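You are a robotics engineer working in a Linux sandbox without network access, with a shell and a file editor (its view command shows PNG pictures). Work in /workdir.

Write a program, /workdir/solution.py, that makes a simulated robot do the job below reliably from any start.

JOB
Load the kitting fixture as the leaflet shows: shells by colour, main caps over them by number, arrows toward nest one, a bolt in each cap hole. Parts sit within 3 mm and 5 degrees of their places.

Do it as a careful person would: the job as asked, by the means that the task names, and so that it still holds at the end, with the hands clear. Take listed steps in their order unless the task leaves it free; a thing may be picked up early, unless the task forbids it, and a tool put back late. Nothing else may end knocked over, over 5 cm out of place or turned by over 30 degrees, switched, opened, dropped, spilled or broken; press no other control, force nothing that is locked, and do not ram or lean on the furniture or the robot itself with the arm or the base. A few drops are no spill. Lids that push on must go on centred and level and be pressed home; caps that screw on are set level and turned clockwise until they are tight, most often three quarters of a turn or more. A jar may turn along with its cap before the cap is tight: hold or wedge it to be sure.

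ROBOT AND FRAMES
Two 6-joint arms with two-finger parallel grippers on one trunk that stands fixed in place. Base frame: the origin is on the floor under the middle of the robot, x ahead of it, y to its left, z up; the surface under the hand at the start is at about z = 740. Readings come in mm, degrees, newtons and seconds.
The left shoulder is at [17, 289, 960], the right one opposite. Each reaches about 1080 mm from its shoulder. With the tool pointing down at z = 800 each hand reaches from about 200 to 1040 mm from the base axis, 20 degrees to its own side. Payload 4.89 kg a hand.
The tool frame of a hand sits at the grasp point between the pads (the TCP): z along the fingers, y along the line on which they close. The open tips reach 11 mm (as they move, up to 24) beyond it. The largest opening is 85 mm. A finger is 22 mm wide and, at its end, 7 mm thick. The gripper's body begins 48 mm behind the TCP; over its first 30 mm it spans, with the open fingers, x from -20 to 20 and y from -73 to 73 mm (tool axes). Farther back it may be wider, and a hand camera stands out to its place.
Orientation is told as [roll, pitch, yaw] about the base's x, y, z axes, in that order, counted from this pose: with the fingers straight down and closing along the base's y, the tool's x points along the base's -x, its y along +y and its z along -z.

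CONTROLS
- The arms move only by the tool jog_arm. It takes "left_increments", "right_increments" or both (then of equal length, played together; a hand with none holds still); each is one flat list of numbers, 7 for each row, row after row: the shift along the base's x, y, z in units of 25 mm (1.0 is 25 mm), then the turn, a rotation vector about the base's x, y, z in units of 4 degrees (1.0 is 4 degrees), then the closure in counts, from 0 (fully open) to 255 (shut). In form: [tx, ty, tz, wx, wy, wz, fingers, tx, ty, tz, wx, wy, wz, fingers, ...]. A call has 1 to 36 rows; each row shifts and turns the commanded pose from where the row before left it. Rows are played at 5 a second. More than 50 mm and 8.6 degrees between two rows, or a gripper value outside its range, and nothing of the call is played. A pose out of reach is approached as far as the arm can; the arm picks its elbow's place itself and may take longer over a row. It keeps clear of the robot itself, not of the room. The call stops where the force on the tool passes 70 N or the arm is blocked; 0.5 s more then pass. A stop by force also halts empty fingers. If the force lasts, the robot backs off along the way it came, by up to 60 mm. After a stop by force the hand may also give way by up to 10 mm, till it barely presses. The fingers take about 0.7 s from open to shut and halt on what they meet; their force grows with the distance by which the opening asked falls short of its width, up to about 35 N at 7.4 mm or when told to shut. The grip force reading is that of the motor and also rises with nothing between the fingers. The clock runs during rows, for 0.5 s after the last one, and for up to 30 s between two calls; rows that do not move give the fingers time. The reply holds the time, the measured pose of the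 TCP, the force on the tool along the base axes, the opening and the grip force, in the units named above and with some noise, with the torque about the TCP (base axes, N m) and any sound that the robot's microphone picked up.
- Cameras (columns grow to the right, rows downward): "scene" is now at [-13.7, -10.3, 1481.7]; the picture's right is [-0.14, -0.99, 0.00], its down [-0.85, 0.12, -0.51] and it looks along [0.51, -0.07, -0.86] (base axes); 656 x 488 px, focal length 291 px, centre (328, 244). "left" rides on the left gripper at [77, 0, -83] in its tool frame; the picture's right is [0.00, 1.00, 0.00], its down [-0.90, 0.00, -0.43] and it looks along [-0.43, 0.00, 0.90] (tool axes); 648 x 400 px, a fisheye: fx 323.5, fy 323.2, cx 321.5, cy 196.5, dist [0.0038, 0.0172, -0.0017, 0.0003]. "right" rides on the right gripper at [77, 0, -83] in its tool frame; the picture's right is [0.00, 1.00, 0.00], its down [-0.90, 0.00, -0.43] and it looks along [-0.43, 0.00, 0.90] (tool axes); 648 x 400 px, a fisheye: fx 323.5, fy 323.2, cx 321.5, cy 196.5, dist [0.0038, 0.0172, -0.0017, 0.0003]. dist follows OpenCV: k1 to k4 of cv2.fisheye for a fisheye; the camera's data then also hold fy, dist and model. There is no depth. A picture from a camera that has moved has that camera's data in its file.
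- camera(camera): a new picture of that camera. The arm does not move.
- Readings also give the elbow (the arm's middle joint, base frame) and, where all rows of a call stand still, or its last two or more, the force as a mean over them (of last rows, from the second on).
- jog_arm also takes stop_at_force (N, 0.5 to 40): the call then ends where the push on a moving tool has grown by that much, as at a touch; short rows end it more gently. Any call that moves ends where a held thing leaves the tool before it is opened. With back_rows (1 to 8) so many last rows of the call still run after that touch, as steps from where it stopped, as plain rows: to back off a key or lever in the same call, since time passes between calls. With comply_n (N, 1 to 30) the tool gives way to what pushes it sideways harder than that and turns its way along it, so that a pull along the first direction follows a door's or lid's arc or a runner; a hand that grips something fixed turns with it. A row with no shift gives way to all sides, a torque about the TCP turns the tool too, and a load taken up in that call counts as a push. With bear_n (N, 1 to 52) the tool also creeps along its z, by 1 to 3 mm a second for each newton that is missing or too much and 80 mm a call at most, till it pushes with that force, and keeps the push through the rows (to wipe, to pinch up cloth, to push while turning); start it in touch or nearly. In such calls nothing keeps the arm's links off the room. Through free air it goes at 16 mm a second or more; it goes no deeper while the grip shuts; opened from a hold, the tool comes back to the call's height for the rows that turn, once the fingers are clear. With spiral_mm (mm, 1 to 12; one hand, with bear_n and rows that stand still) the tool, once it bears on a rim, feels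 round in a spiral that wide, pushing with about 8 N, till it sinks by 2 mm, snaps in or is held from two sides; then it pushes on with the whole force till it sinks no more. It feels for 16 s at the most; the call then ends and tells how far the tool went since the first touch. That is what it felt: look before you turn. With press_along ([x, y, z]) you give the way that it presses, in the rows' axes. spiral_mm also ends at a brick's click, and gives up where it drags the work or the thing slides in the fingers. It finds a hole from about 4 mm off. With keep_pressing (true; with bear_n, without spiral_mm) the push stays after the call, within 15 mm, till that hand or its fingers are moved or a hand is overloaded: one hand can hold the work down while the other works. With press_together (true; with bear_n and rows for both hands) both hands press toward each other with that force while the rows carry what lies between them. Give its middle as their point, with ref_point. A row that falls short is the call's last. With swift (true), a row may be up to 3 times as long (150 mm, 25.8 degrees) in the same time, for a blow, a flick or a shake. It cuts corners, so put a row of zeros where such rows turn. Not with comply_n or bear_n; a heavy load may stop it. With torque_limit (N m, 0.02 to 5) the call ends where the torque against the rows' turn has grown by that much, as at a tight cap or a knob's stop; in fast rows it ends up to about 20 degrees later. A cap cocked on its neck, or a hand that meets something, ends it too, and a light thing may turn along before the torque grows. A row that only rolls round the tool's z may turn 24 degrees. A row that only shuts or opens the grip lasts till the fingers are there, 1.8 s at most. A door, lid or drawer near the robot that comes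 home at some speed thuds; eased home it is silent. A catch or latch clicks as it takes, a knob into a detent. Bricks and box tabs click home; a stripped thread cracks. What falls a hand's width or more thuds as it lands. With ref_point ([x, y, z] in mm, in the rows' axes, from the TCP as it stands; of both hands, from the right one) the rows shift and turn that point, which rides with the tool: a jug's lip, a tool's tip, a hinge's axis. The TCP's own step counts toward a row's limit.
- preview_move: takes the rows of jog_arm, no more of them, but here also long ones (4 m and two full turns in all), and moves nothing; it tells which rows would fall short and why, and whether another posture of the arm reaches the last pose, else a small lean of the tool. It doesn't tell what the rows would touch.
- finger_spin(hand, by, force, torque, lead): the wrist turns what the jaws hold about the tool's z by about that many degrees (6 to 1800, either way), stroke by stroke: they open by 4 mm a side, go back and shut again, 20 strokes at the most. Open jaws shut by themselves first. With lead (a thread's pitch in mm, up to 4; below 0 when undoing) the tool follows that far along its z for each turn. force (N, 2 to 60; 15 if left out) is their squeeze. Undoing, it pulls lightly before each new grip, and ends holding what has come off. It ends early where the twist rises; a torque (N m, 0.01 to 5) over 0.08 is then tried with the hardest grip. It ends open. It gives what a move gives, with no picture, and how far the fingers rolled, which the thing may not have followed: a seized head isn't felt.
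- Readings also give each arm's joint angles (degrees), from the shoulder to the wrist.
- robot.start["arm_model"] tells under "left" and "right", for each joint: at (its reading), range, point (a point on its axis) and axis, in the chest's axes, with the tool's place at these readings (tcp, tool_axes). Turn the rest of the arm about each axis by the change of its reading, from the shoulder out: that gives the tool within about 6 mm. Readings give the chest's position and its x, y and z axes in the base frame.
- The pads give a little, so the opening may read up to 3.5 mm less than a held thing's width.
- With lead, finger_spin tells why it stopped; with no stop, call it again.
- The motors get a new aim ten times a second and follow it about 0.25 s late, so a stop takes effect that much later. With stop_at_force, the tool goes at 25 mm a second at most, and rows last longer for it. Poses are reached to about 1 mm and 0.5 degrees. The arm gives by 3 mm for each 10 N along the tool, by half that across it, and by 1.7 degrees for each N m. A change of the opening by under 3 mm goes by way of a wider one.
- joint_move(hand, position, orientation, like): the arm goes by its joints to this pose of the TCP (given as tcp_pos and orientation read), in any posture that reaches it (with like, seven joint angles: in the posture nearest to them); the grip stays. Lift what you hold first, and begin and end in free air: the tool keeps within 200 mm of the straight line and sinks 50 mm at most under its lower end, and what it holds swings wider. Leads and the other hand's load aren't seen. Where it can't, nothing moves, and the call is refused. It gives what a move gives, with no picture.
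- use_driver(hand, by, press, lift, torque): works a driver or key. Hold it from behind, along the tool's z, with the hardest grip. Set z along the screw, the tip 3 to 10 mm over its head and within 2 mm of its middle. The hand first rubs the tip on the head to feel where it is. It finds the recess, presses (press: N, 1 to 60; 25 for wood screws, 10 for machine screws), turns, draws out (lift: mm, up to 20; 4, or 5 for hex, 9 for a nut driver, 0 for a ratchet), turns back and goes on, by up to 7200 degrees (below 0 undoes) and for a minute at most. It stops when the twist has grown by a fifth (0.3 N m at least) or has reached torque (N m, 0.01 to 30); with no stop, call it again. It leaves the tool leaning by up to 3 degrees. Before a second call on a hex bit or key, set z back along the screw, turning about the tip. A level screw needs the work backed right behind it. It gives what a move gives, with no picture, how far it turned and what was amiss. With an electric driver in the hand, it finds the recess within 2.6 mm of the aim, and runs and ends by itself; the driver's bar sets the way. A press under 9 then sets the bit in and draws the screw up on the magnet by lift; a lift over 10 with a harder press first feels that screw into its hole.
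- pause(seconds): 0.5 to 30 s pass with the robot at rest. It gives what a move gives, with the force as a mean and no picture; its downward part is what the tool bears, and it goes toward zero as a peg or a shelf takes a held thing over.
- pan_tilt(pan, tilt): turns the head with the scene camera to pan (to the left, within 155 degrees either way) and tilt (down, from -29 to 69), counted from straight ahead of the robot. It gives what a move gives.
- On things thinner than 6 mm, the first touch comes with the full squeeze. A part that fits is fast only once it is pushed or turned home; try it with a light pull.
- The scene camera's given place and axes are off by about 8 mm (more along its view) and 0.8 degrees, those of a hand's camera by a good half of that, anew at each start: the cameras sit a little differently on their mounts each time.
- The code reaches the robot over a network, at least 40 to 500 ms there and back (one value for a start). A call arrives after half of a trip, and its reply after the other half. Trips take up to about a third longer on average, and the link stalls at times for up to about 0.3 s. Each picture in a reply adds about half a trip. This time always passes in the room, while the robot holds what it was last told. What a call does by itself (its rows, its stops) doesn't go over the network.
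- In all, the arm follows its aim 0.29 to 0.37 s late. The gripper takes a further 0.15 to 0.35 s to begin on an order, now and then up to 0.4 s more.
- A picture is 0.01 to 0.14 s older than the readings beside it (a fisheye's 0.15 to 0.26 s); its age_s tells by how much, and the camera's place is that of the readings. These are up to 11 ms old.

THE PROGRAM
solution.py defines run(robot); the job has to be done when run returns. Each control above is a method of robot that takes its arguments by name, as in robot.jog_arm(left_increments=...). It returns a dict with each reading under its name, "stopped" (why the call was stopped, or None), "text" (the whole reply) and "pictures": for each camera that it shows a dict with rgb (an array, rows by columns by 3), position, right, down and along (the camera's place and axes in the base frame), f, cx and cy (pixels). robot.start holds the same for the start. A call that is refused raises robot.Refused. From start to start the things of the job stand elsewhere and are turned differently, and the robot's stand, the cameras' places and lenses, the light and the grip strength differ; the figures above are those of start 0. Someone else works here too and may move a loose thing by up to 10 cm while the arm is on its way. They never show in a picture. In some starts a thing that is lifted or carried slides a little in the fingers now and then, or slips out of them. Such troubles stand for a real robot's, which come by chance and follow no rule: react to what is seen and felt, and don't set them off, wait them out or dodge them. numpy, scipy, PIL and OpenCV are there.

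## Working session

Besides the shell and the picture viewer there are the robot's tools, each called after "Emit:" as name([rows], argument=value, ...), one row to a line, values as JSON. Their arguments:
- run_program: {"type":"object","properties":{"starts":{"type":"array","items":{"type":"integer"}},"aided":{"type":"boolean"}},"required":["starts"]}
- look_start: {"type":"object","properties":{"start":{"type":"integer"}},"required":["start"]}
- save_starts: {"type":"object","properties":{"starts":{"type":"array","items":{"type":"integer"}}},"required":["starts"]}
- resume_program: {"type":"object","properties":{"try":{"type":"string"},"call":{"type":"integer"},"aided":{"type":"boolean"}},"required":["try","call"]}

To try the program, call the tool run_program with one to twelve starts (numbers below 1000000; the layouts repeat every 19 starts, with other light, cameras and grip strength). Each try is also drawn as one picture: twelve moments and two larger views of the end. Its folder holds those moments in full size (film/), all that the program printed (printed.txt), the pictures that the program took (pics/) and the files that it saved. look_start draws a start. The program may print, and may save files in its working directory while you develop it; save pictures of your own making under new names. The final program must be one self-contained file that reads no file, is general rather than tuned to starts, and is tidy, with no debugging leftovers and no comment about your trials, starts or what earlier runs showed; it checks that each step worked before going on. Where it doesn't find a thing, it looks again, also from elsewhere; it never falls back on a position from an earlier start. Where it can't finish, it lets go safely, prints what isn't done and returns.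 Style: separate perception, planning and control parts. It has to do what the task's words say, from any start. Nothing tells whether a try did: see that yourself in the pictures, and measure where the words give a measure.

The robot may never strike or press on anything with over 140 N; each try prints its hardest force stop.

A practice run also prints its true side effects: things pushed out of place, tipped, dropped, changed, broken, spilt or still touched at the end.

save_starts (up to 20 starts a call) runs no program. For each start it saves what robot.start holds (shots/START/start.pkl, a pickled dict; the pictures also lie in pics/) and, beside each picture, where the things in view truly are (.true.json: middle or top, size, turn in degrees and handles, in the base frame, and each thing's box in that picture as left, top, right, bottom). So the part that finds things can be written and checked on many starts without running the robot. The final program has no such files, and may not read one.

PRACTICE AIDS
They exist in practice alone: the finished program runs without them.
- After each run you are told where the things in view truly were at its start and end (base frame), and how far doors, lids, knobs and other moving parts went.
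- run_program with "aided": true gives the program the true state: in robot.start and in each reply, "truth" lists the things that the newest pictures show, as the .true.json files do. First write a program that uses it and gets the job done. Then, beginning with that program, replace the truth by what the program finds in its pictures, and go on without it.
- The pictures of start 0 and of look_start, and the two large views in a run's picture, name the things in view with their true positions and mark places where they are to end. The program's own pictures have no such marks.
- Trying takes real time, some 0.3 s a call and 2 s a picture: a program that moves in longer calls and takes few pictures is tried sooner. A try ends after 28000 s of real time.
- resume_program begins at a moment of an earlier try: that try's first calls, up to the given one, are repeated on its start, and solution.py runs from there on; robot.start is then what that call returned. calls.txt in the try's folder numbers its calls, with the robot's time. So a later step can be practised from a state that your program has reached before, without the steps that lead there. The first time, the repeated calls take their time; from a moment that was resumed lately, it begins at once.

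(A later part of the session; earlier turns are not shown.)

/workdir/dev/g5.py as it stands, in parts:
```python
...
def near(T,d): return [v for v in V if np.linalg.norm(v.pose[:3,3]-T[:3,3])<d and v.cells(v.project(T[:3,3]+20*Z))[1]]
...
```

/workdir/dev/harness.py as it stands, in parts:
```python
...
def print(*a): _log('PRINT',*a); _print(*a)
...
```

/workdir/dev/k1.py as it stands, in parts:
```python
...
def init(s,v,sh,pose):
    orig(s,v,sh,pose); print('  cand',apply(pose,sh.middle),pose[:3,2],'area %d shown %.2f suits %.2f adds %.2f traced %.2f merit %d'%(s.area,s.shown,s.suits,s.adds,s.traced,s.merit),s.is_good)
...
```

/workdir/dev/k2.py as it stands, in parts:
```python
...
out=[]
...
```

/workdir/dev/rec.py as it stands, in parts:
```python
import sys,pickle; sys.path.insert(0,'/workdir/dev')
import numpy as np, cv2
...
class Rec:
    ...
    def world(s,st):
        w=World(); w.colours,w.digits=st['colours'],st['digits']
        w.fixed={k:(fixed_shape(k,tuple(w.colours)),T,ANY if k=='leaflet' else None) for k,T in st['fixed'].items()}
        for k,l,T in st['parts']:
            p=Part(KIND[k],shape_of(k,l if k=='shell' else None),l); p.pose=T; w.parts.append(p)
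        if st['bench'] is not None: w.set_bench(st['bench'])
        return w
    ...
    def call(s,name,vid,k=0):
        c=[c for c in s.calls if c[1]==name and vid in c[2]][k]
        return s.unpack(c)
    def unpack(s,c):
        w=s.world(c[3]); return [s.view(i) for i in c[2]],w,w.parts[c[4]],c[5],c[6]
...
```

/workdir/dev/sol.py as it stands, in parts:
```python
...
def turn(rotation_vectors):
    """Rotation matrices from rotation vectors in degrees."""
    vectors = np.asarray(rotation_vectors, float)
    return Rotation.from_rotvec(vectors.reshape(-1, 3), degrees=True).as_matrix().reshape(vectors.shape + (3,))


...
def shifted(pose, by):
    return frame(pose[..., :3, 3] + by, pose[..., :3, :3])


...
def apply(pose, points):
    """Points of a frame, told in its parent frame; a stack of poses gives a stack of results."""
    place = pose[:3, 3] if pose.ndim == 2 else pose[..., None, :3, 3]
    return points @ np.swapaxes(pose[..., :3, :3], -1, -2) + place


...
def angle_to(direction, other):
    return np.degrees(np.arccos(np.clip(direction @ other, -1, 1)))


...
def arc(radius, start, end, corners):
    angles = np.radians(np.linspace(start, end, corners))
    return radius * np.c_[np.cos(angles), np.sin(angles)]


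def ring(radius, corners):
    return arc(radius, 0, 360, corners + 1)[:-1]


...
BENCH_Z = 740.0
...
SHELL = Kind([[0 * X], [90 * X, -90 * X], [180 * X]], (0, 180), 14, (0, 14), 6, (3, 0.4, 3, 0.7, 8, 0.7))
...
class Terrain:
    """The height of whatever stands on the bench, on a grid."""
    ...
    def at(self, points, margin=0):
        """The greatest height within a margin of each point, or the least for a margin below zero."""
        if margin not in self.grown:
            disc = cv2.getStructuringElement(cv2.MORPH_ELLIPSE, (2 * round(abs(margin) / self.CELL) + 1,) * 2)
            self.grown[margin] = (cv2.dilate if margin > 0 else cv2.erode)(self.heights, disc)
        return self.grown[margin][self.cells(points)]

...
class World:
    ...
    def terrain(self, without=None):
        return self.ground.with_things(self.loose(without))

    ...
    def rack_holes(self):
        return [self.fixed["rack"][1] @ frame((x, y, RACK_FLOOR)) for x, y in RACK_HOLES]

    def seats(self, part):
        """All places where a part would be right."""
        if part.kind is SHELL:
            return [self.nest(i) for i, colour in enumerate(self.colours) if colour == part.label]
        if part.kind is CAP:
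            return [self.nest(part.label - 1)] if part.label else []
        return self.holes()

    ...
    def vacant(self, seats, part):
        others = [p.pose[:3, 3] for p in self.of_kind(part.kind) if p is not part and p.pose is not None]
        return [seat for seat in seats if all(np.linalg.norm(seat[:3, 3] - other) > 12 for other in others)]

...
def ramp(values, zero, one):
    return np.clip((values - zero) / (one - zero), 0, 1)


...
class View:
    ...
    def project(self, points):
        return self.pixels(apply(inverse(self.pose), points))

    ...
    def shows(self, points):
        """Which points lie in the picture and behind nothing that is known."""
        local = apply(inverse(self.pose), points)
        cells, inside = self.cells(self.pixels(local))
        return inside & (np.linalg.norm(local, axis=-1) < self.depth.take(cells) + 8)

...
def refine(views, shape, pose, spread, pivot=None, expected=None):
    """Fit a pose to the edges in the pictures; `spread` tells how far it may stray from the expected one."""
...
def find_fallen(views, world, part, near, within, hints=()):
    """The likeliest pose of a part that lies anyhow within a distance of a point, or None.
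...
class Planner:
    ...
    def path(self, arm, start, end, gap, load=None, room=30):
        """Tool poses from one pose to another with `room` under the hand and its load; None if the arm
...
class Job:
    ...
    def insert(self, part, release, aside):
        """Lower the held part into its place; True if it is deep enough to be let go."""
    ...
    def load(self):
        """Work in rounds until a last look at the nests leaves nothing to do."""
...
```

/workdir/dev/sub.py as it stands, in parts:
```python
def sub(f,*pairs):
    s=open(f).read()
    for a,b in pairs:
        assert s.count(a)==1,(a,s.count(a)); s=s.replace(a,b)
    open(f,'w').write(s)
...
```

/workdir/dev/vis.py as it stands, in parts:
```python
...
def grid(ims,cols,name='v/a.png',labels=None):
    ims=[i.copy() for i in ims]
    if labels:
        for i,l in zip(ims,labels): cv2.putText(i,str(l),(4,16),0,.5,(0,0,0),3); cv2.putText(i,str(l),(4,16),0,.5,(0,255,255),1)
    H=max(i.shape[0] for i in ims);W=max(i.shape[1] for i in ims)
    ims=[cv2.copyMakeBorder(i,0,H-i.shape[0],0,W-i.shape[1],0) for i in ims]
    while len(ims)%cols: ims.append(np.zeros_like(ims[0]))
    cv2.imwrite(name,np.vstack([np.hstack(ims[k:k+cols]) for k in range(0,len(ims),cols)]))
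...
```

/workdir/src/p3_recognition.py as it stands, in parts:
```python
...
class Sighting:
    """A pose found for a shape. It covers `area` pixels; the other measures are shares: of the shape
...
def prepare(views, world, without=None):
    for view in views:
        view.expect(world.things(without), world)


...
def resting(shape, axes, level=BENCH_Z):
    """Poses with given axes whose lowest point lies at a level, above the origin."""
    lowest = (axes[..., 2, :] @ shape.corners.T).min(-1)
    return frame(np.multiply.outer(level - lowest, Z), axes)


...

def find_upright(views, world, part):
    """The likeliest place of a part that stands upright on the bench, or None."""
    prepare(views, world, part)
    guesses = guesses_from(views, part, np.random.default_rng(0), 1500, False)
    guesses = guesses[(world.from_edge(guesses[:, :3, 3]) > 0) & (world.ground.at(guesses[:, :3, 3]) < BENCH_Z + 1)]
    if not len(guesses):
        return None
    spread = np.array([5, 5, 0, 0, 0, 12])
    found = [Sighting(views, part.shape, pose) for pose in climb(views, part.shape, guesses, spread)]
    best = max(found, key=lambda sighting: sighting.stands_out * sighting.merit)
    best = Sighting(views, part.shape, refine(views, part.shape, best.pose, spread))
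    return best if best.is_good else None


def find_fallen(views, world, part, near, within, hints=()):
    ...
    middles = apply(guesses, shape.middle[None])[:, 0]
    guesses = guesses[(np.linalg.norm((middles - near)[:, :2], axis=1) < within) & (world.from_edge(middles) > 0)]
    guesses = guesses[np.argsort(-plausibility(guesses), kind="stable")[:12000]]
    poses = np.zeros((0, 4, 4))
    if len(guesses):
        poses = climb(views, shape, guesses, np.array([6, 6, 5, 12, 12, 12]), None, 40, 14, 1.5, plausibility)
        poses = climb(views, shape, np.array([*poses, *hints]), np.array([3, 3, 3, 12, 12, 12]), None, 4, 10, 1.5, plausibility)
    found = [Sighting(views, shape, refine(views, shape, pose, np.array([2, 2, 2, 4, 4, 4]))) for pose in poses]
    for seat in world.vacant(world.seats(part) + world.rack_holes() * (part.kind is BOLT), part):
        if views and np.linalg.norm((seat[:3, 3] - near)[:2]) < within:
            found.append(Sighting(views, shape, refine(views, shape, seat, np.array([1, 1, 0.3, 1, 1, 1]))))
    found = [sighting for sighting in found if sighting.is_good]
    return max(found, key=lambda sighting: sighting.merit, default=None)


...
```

View /workdir/v/a.png

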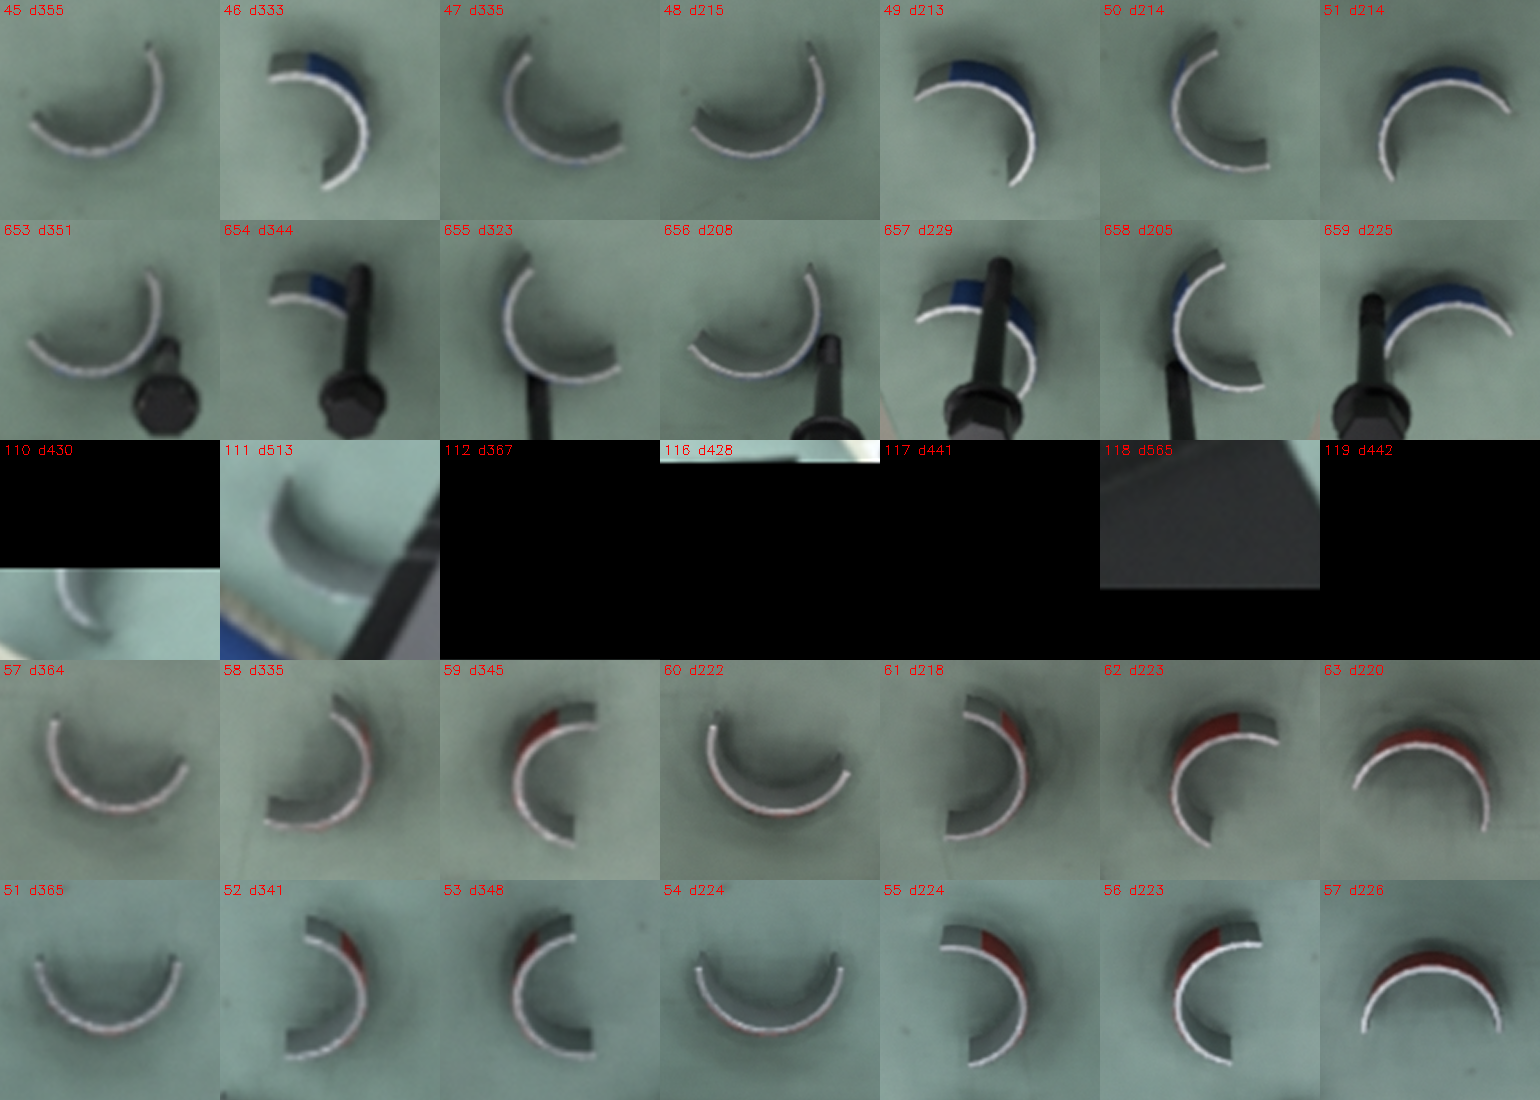

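```bash
cd /workdir; export OMP_NUM_THREADS=1 OPENBLAS_NUM_THREADS=1; cat > /tmp/e8.py <<'EOF'
import sys; sys.path.insert(0,'/workdir/dev')
from sub import *
R='/workdir/src/p3_recognition.py'
sub(R,('''def find_upright(views, world, part):''','''def rims(views, shape, allowed):
    """The likeliest poses of a shell that lies on its side on the bench, within some cells of the
    terrain's grid. From above, little more shows of it than its rim, a bright half ring."""
    flat = resting(shape, turn(np.outer(range(0, 360, 10), Z)) @ turn(90 * X))
    places = Terrain.places()
    points = np.dstack([places, np.full(Terrain.SIZE, 2 * flat[0, 2, 3] - BENCH_Z)]).astype(np.float32)
    bright, seen = np.zeros((2, *Terrain.SIZE), np.float32)
    for view in views:
        light = cv2.GaussianBlur((view.rgb * view.gains).mean(2), (0, 0), 0.7)
        ridges = ramp(cv2.morphologyEx(light, cv2.MORPH_TOPHAT, np.ones((9, 9), np.uint8)), 0.02, 0.12)
        shown = view.shows(points)
        bright += shown * ridges.take(view.cells(view.project(points))[0])
        seen += shown
    scores = []
    for pose in flat:
        kernel = np.zeros((37, 37), np.float32)
        for radius, weight in ((25.25, 1), (20, -0.5), (30.5, -0.5)):
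            cells = np.rint(arc(radius, 0, 180, 100) @ pose[:2, [0, 2]].T / Terrain.CELL).astype(int) + 18
            np.add.at(kernel, tuple(cells.T), weight / 100)
        scores.append(cv2.filter2D(bright / (seen + 0.5), -1, kernel) * allowed)
    best, poses = np.max(scores, axis=0), []
    while len(poses) < 3 and best.max() > 0.2:
        cell = np.unravel_index(best.argmax(), best.shape)
        poses.append(shifted(flat[np.argmax([score[cell] for score in scores])], (*places[cell], 0)))
        best[np.linalg.norm(places - places[cell], axis=-1) < 20] = 0
    return poses


def find_upright(views, world, part):'''),
('''    for seat in world.vacant(world.seats(part) + world.rack_holes()''','''    if part.kind is SHELL:
        allowed = (np.linalg.norm(Terrain.places() - near[:2], axis=-1) < within) & (world.inland > 0)
        found += [Sighting(views, shape, refine(views, shape, pose, np.array([2, 2, 0.3, 0.3, 0.3, 6])))
                  for pose in rims(views, shape, allowed & (terrain.heights < BENCH_Z + 1))]
    for seat in world.vacant(world.seats(part) + world.rack_holes()'''))
EOF
python /tmp/e8.py; python dev/build.py; cat > /tmp/q6.py <<'EOF'
import sys; sys.path.insert(0,'/workdir/dev')
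from rec import *
import time
for run,vid in [('016_start23',45),('016_start23',48),('016_start23',52),('016_start23',58),('016_start23',653),('016_start23',656),('016_start23',660),('016_start23',1146),('016_start23',1168),('016_start21',57),('016_start26',51),('016_start25',72),('016_start25',87),('016_start25',110),('016_start25',227),('016_start25',433)]:
    r=Rec(run) if 'r' not in globals() or r.name!=run else r
    vs,w,p,args,T=r.call('find_fallen',vid); prepare(vs,w,p); t=time.process_time()
    allowed=(np.linalg.norm(Terrain.places()-args[0][:2],axis=-1)<args[1])&(w.inland>0)&(w.terrain(p).heights<741)
    ps=rims(vs,p.shape,allowed); t=time.process_time()-t
    tr={tuple(t['centre']) for v in vs for t in (v.truth or []) if 'shell' in t['name'] and t['tilt']==90}
    print(run,vid,len(vs),p,tr,'%.1fs'%t)
    for P in ps:
        s=Sighting(vs,p.shape,refine(vs,p.shape,P,np.array([2,2,.3,.3,.3,6])))
        print('    ',apply(P,p.shape.middle),apply(s.pose,p.shape.middle),'s%.2f a%.2f e%.2f n%d'%(s.suits,s.adds,s.traced,s.area),s.is_good)
EOF
python /tmp/q6.py
```

```text
016_start23 45 3 blue shell {(394.0, -150.0, 749.0)} 1.5s
     [ 394.05 -151.3   749.5 ] [ 393.57 -150.18  749.8 ] s0.73 a0.09 e0.69 n2011 True
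     [ 471.52 -279.15  749.5 ] [ 472.43 -279.72  749.49] s0.86 a-0.12 e0.14 n1461 False
     [467.62 -80.47 749.5 ] [468.41 -80.43 749.52] s0.56 a-0.40 e0.22 n1928 False
016_start23 48 4 blue shell {(394.0, -150.0, 749.0)} 1.3s
     [ 394.25 -149.    749.5 ] [ 393.79 -150.    750.  ] s0.76 a0.20 e0.74 n7446 True
     [ 469.52 -169.15  749.5 ] [ 470.64 -169.8   749.43] s0.73 a-0.25 e0.18 n5542 False
     [ 467.62 -258.47  749.5 ] [ 469.66 -258.84  749.51] s0.86 a-0.12 e0.13 n4345 False
016_start23 52 6 blue shell {(394.0, -150.0, 749.0)} 1.6s
     [ 394.25 -151.    749.5 ] [ 393.63 -150.03  749.37] s0.70 a0.02 e0.72 n1914 True
     [ 682.48 -140.85  749.5 ] [ 684.06 -140.51  749.51] s0.24 a-0.74 e0.13 n1036 False
     [ 824.55 -303.53  749.5 ] [ 824.27 -305.19  749.5 ] s0.08 a-0.92 e0.16 n614 False
016_start23 58 12 blue shell {(394.0, -150.0, 749.0)} 1.8s
     [ 394.25 -149.    749.5 ] [ 393.69 -149.92  749.56] s0.61 a0.04 e0.68 n2959 True
     [ 686.38 -399.53  749.5 ] [ 683.04 -398.12  749.45] s0.16 a-0.84 e0.05 n725 False
     [ 978.25 -669.    749.5 ] [ 980.48 -668.53  749.57] s0.98 a-0.01 e0.43 n248 False
016_start23 653 3 blue shell {(371.0, -172.0, 749.0)} 1.0s
     [ 372.47 -172.38  749.5 ] [ 371.82 -172.43  749.66] s0.71 a0.11 e0.75 n1542 True
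     [469.52 -77.15 749.5 ] [470.37 -77.26 749.5 ] s0.53 a-0.44 e0.21 n2146 False
     [467.62  15.53 749.5 ] [468.65  15.02 749.49] s0.40 a-0.58 e0.16 n1871 False
016_start23 656 4 blue shell {(371.0, -172.0, 749.0)} 1.1s
     [ 372.47 -172.38  749.5 ] [ 371.68 -172.37  749.75] s0.69 a0.17 e0.73 n7181 True
     [ 469.52 -169.15  749.5 ] [ 470.86 -169.13  749.41] s0.70 a-0.28 e0.15 n6001 False
016_start23 660 6 blue shell {(371.0, -172.0, 749.0)} 1.4s
     [ 370.47 -172.38  749.5 ] [ 371.5  -172.45  749.48] s0.67 a0.05 e0.69 n1738 True
     [945.   208.25 749.5 ] [944.97 208.4  749.5 ] s0.77 a-0.15 e0.47 n12 False
     [923.3  188.05 749.5 ] [923.29 188.19 749.51] s0.84 a-0.08 e0.69 n11 False
016_start23 1146 3 blue shell {(644.0, 264.0, 749.0)} 1.1s
     [645.45 264.47 749.5 ] [644.8  263.89 749.59] s0.74 a0.10 e0.71 n1878 True
     [471.62 109.53 749.5 ] [472.02 109.34 749.46] s0.64 a-0.32 e0.24 n1227 False
     [843.3  143.95 749.5 ] [843.63 147.45 749.49] s0.59 a-0.41 e0.11 n1121 False
016_start23 1168 3 blue shell {(474.0, 471.0, 749.0)} 1.1s
     [474.05 471.3  749.5 ] [474.62 470.84 749.55] s0.73 a0.15 e0.74 n2016 True
016_start21 57 3 red shell {(305.0, -5.0, 749.0)} 1.1s
     [305.45  -5.53 749.5 ] [304.71  -5.59 749.67] s0.77 a0.17 e0.71 n1807 True
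     [373.15  55.52 749.5 ] [373.19  54.68 749.52] s0.80 a-0.16 e0.26 n1320 False
     [372.47 112.38 749.5 ] [373.08 112.69 749.5 ] s0.69 a-0.23 e0.29 n1115 False
016_start26 51 3 red shell {(360.0, -58.0, 749.0)} 1.1s
     [360.25 -59.   749.5 ] [359.92 -58.56 749.7 ] s0.74 a0.13 e0.74 n1779 True
     [417.62  21.53 749.5 ] [418.78  21.31 749.5 ] s0.44 a-0.53 e0.19 n2152 FalseTraceback (most recent call last):
  File "/tmp/q6.py", line 6, in <module>
    vs,w,p,args,T=r.call('find_fallen',vid); prepare(vs,w,p); t=time.process_time()
                  ~~~~~~^^^^^^^^^^^^^^^^^^^
  File "/workdir/dev/rec.py", line 36, in call
    c=[c for c in s.calls if c[1]==name and vid in c[2]][k]
      ~~~~~~~~~~~~~~~~~~~~~~~~~~~~~~~~~~~~~~~~~~~~~~~~~~^^^
IndexError: list index out of range
```

```bash
cd /workdir; cat dev/k2.py; python - <<'EOF'
import pickle,collections
c=pickle.load(open('/workdir/dev/fallen.pkl','rb')); print(len(c),collections.Counter((x['kind'],x['within']) for x in c)); print(c[0])
EOF
```

```text
# list distinct recorded fallen situations
from rec import *
import glob,os,pickle
out=[]
for d in sorted(glob.glob('runs/01[2345]_start*')):
    name=os.path.basename(d)
    if not os.path.exists(d+'/rec.pkl'): continue
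    try: r=Rec(name)
    except Exception as e: continue
    seen={}
    for i,c in enumerate(r.calls):
        if c[1]!='find_fallen' or not c[2]: continue
        k,l,_=c[3]['parts'][c[4]]; near,within=c[5][:2]
        tr=[t for v in c[2] for t in (r.views[v][5] or []) if k in t['name']]
        known=[apply(T,shape_of(kk,ll if kk=='shell' else None).middle) for kk,ll,T in c[3]['parts'] if kk==k and T is not None]
        tr=[t for t in tr if all(np.linalg.norm(q-t['centre'])>6 for q in known) and np.linalg.norm((np.array(t['centre'])-near)[:2])<within]
        key=(k,)+tuple(np.round(np.array(tr[0]['centre'])/6)) if tr else (k,c[4],'?')
        key=key+(within,); seen[key]=seen.get(key,0)+1
        if seen[key]>1: continue
        t={tuple(t['centre']):t for t in tr}
        out.append(dict(run=name,i=i,kind=k,views=c[2],within=within,truth=[(t['centre'],t['yaw'],t['tilt']) for t in t.values()]))
pickle.dump(out,open('dev/fallen.pkl','wb'))
from collections import Counter
print(Counter((o['kind'],o['within'],len(o['truth'])>0) for o in out))
238 Counter({('bolt', 60): 52, ('bolt', 260): 47, ('shell', 60): 37, ('shell', 260): 34, ('cap', 60): 24, ('cap', 260): 23, ('bolt', 150): 7, ('bolt', 2000): 5, ('cap', 150): 3, ('shell', 150): 2, ('shell', 2000): 2, ('cap', 2000): 2})
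{'run': '012_start0', 'i': 54, 'kind': 'shell', 'views': [63, 64, 65], 'within': 260, 'truth': []}
```

```bash
cd /workdir; export OMP_NUM_THREADS=1 OPENBLAS_NUM_THREADS=1; sed -i "s/runs\/01\[2345\]_start/runs\/01[23456]_start/" dev/k2.py; python dev/k2.py; cat > dev/k5.py <<'EOF'
# dump all candidates of find_fallen: k5.py part/of filter out
from rec import *
import pickle,time,sol
cases=pickle.load(open('dev/fallen.pkl','rb'))
a,b=map(int,sys.argv[1].split('/')); flt=sys.argv[2]
got=[]; init=Sighting.__init__
def hook(s,*a): init(s,*a); got.append(s)
Sighting.__init__=hook
r=None; out=[]; n=0
for j,c in enumerate(cases):
    if not eval(flt,dict(c,j=j)): continue
    n+=1
    if n%b!=a: continue
    if r is None or r.name!=c['run']: r=Rec(c['run'])
    vs,w,p,args,T=r.unpack(r.calls[c["i"]]); got.clear()
    find_fallen(vs,w,p,*args)
    cs=[]
    for s in got:
        m=apply(s.pose,p.shape.middle); tilt=angle_to(s.pose[:3,2],Z)
        cs.append(dict(m=m,tilt=tilt,suits=s.suits,adds=s.adds,traced=s.traced,area=s.area,shown=s.shown,true=any(np.linalg.norm(m-t[0])<3.5 and abs(tilt-t[2])<7 for t in c['truth']),
                       near=any(np.linalg.norm(m-t[0])<25 for t in c['truth'])))
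    out.append(dict(c,j=j,label=p.label,cands=cs)); pickle.dump(out,open(sys.argv[3],'wb'))
EOF
(timeout 560 python dev/k5.py 0/2 "kind=='shell' and len(views)<7" /tmp/c0.pkl & timeout 560 python dev/k5.py 1/2 "kind=='shell' and len(views)<7" /tmp/c1.pkl; wait)
```

```text
Counter({('bolt', 60, True): 118, ('bolt', 260, True): 113, ('shell', 260, True): 75, ('shell', 60, True): 74, ('cap', 60, True): 42, ('cap', 260, True): 41, ('bolt', 60, False): 21, ('shell', 60, False): 19, ('bolt', 260, False): 17, ('shell', 260, False): 14, ('shell', 150, True): 10, ('bolt', 150, True): 9, ('bolt', 2000, True): 6, ('shell', 2000, True): 6, ('cap', 260, False): 4, ('cap', 60, False): 4, ('bolt', 150, False): 3, ('shell', 150, False): 3, ('cap', 150, True): 3, ('cap', 2000, True): 2, ('shell', 2000, False): 1})
```

```bash
cd /workdir; cat > /tmp/q7.py <<'EOF'
import pickle,numpy as np
np.set_printoptions(precision=1,suppress=True)
C=pickle.load(open('/tmp/c0.pkl','rb'))+pickle.load(open('/tmp/c1.pkl','rb')); C.sort(key=lambda c:c['j'])
def likely(s): return s['area']>100 and s['suits']>min(.6,.82-s['traced']/2)
rules={'now':(lambda s:likely(s) and s['adds']>-.15 and s['traced']+.25*s['adds']>.44,lambda s:s['area']*(s['adds']+.5*(s['traced']-.4))),
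 'b':(lambda s:likely(s) and s['adds']>-.15 and s['traced']+.25*s['adds']>.44,lambda s:s['area']*(s['adds']+2*(s['traced']-.4))),
 'c':(lambda s:likely(s) and s['adds']>-.15 and s['traced']+.25*s['adds']>.44,lambda s:s['area']**.5*(s['adds']+2*(s['traced']-.4))),
 'd':(lambda s:likely(s) and s['adds']>-.15 and s['traced']+.25*s['adds']>.55,lambda s:s['area']*(s['adds']+2*(s['traced']-.4))),
 'e':(lambda s:likely(s) and s['adds']>-.15 and s['traced']+.25*s['adds']>.6,lambda s:s['area']*(s['adds']+2*(s['traced']-.4))),
 'f':(lambda s:likely(s) and s['adds']>-.15 and s['traced']+.25*s['adds']>.55,lambda s:s['area']*(s['adds']+1*(s['traced']-.4))),}
f=lambda s:'%s t%.0f s%.2f a%.2f e%.2f n%d sh%.2f'%(s['m'],s['tilt'],s['suits'],s['adds'],s['traced'],s['area'],s['shown'])
print(len(C))
for k,(good,merit) in rules.items():
    n=dict(ok=0,near=0,phantom=0,none=0)
    for c in C:
        if not c['truth']: continue
        b=max([s for s in c['cands'] if good(s)],key=merit,default=None)
        w='none' if b is None else 'ok' if b['true'] else 'near' if b['near'] else 'phantom'; n[w]+=1
        if k=='b' and w!='ok': print('  ',c['j'],c['run'],c['views'][0],c['within'],c['label'],w,b and f(b),'| true:',[f(s) for s in c['cands'] if s['true']][:1],c['truth'][:2])
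    print(k,n)
t=np.array([(s['traced']+.25*s['adds']) for c in C for s in [max([s for s in c['cands'] if s['true']],key=lambda s:s['traced'],default=None)] if s]); print(np.sort(t)[:20]*100)
good,merit=rules['b']
print('no truth:')
for c in C:
    b=max([s for s in c['cands'] if good(s)],key=merit,default=None)
    if not c['truth'] and (b is None or b['traced']<.6): print('  ',c['j'],c['run'],c['views'][0],c['within'],b and f(b))
EOF
python /tmp/q7.py | cut -c1-290
```

```text
202
now {'ok': 147, 'near': 6, 'phantom': 12, 'none': 0}
   2 012_start0 69 260 0 phantom [455.2  31.5 766.2] t140 s0.98 a-0.01 e0.64 n482 sh0.20 | true: ['[ 485.3 -194.1  787.1] t0 s0.36 a-0.63 e0.44 n766 sh0.10'] [([485.0, -193.0, 787.0], 90.0, 0)]
   4 012_start0 82 60 0 phantom [ 418.  -185.4  768.2] t140 s0.98 a0.06 e0.47 n2708 sh0.44 | true: ['[ 485.2 -193.1  787.6] t1 s0.26 a-0.59 e0.28 n1567 sh0.09'] [([485.0, -193.0, 787.0], 90.0, 0)]
   7 012_start3 70 260 3 phantom [548.7 116.1 806.6] t144 s0.91 a-0.05 e0.66 n1421 sh0.44 | true: [] [([585.0, 7.0, 787.0], 90.0, 0)]
   12 012_start5 71 260 0 phantom [549.4  59.4 805.6] t144 s0.90 a-0.05 e0.61 n1473 sh0.44 | true: ['[ 585.  -143.2  787.1] t0 s0.37 a-0.63 e0.24 n734 sh0.08'] [([585.0, -143.0, 787.0], 90.0, 0)]
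   14 012_start5 80 60 3 near [ 579.2 -126.2  784.3] t164 s0.96 a0.20 e0.73 n1528 sh0.20 | true: [] [([585.0, -143.0, 787.0], 90.0, 0)]
   321 016_start23 121 260 3 phantom [ 594.7 -252.1  788.1] t2 s0.96 a0.64 e0.90 n8259 sh1.00 | true: ['[ 370.9 -172.7  749.5] t90 s0.22 a-0.23 e0.54 n2669 sh0.96'] [([371.0, -172.0, 749.0], 68.0, 90)]
   389 016_start23 1124 260 2 near [403.  393.2 751.7] t176 s0.93 a0.54 e0.59 n2655 sh1.00 | true: [] [([403.0, 392.0, 753.0], -178.0, 169)]
   461 016_start25 56 260 1 near [483.5 -50.9 767.5] t161 s1.00 a0.24 e0.82 n2859 sh0.95 | true: [] [([482.0, -51.0, 767.0], 91.0, 169)]
   476 016_start25 171 60 3 phantom [ 315.3 -172.   754.3] t1 s0.97 a0.65 e0.76 n25811 sh1.00 | true: ['[ 365.3 -171.4  750. ] t90 s0.82 a0.15 e0.70 n6817 sh1.00'] [([366.0, -172.0, 749.0], 94.0, 90)]
   503 016_start25 613 260 1 phantom [ 463.7 -185.8  797. ] t152 s0.99 a0.04 e0.57 n3761 sh1.00 | true: ['[ 384.6 -278.9  749.6] t90 s0.63 a-0.03 e0.76 n1566 sh1.00'] [([385.0, -279.0, 749.0], 130.0, 90)]
   506 016_start25 636 260 1 phantom [ 537.2 -231.1  785.4] t164 s1.00 a0.29 e0.42 n1755 sh0.62 | true: ['[ 381.6 -309.3  749.4] t90 s0.68 a-0.04 e0.52 n1029 sh0.53'] [([382.0, -310.0, 749.0], -34.0, 90)]
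   555 016_start26 192 260 0 near [534.3  94.9 765.3] t98 s0.84 a0.16 e0.65 n2090 sh0.88 | true: ['[534.2  95.7 764.8] t93 s0.78 a0.09 e0.68 n2114 sh0.84'] [([534.0, 97.0, 763.0], 25.0, 90)]
   569 016_start26 309 260 0 near [417.5  89.3 755. ] t154 s0.94 a0.48 e0.62 n2617 sh1.00 | true: [] [([413.0, 90.0, 753.0], -90.0, 169)]
b {'ok': 152, 'near': 5, 'phantom': 8, 'none': 0}
c {'ok': 153, 'near': 5, 'phantom': 7, 'none': 0}
d {'ok': 152, 'near': 5, 'phantom': 6, 'none': 2}
e {'ok': 151, 'near': 5, 'phantom': 4, 'none': 5}
f {'ok': 150, 'near': 6, 'phantom': 7, 'none': 2}
[ 8.5 13.4 27.8 48.1 50.8 56.2 56.8 60.8 61.1 65.8 66.3 66.4 68.4 69.1
 69.8 69.9 69.9 71.  71.7 71.9]
no truth:
   1 012_start0 66 60 [ 422.8 -299.5  764.1] t157 s0.98 a0.12 e0.54 n2217 sh0.37
   3 012_start0 72 60 [ 549.7 -277.1  762.5] t100 s0.94 a0.05 e0.51 n938 sh0.21
   8 012_start3 73 60 [520.    8.5 765.4] t179 s0.91 a0.05 e0.48 n3393 sh0.48
   9 012_start3 79 60 [523.2   5.6 771.4] t157 s0.95 a0.07 e0.60 n2281 sh0.36
   13 012_start5 74 60 None
   464 016_start25 75 60 [455.5 -90.8 765.9] t162 s0.96 a0.08 e0.47 n6154 sh0.78
   471 016_start25 110 260 [462.5  88.4 792.3] t158 s0.96 a0.02 e0.44 n3102 sh1.00
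   472 016_start25 113 150 None
   475 016_start25 166 60 [466.1 -92.8 780.6] t165 s0.93 a0.06 e0.44 n6659 sh0.74
```

```bash
cd /workdir; export OMP_NUM_THREADS=1 OPENBLAS_NUM_THREADS=1; (timeout 570 python dev/k5.py 0/2 "kind!='shell' and len(views)<7 and (j%4<2 or kind=='cap')" /tmp/d0.pkl & timeout 570 python dev/k5.py 1/2 "kind!='shell' and len(views)<7 and (j%4<2 or kind=='cap')" /tmp/d1.pkl; wait); sed "s#/tmp/c0#/tmp/d0#; s#/tmp/c1#/tmp/d1#; s/k=='b'/k=='c'/; s/rules\['b'\]/rules['c']/; s/c\['label'\]/c['kind']/" /tmp/q7.py > /tmp/q8.py; python /tmp/q8.py | cut -c1-290
```

```text
245
now {'ok': 207, 'near': 1, 'phantom': 0, 'none': 3}
b {'ok': 207, 'near': 1, 'phantom': 0, 'none': 3}
   17 013_start0 119 260 bolt none None | true: [] [([478.0, 88.0, 844.0], 75.0, 61)]
   101 015_start11 211 60 bolt near [728.5 -17.7 759.5] t85 s0.85 a0.45 e0.57 n8170 sh1.00 | true: [] [([734.0, -20.0, 748.0], 175.0, 86)]
   201 015_start22 329 260 bolt none None | true: [] [([296.0, -103.0, 8.0], 48.0, 86)]
   376 016_start23 910 150 bolt none None | true: [] [([711.0, -130.0, 8.0], 142.0, 86)]
c {'ok': 207, 'near': 1, 'phantom': 0, 'none': 3}
d {'ok': 204, 'near': 1, 'phantom': 0, 'none': 6}
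e {'ok': 202, 'near': 1, 'phantom': 0, 'none': 8}
f {'ok': 204, 'near': 1, 'phantom': 0, 'none': 6}
[49.8 53.  54.3 55.7 58.8 60.4 61.1 61.3 62.4 62.9 66.2 67.5 68.5 69.
 69.  69.1 71.1 71.4 72.1 72.3]
no truth:
   33 014_start6 132 260 [ 491.3 -191.8  821. ] t1 s0.97 a-0.00 e0.52 n3241 sh0.81
   48 014_start7 199 150 None
   49 014_start7 203 60 None
   60 014_start8 144 60 None
   204 015_start22 367 60 None
   352 016_start23 472 60 None
   364 016_start23 588 150 [ 516.3 -131.8  808.3] t131 s0.92 a0.04 e0.52 n872 sh0.14
   365 016_start23 589 60 None
```

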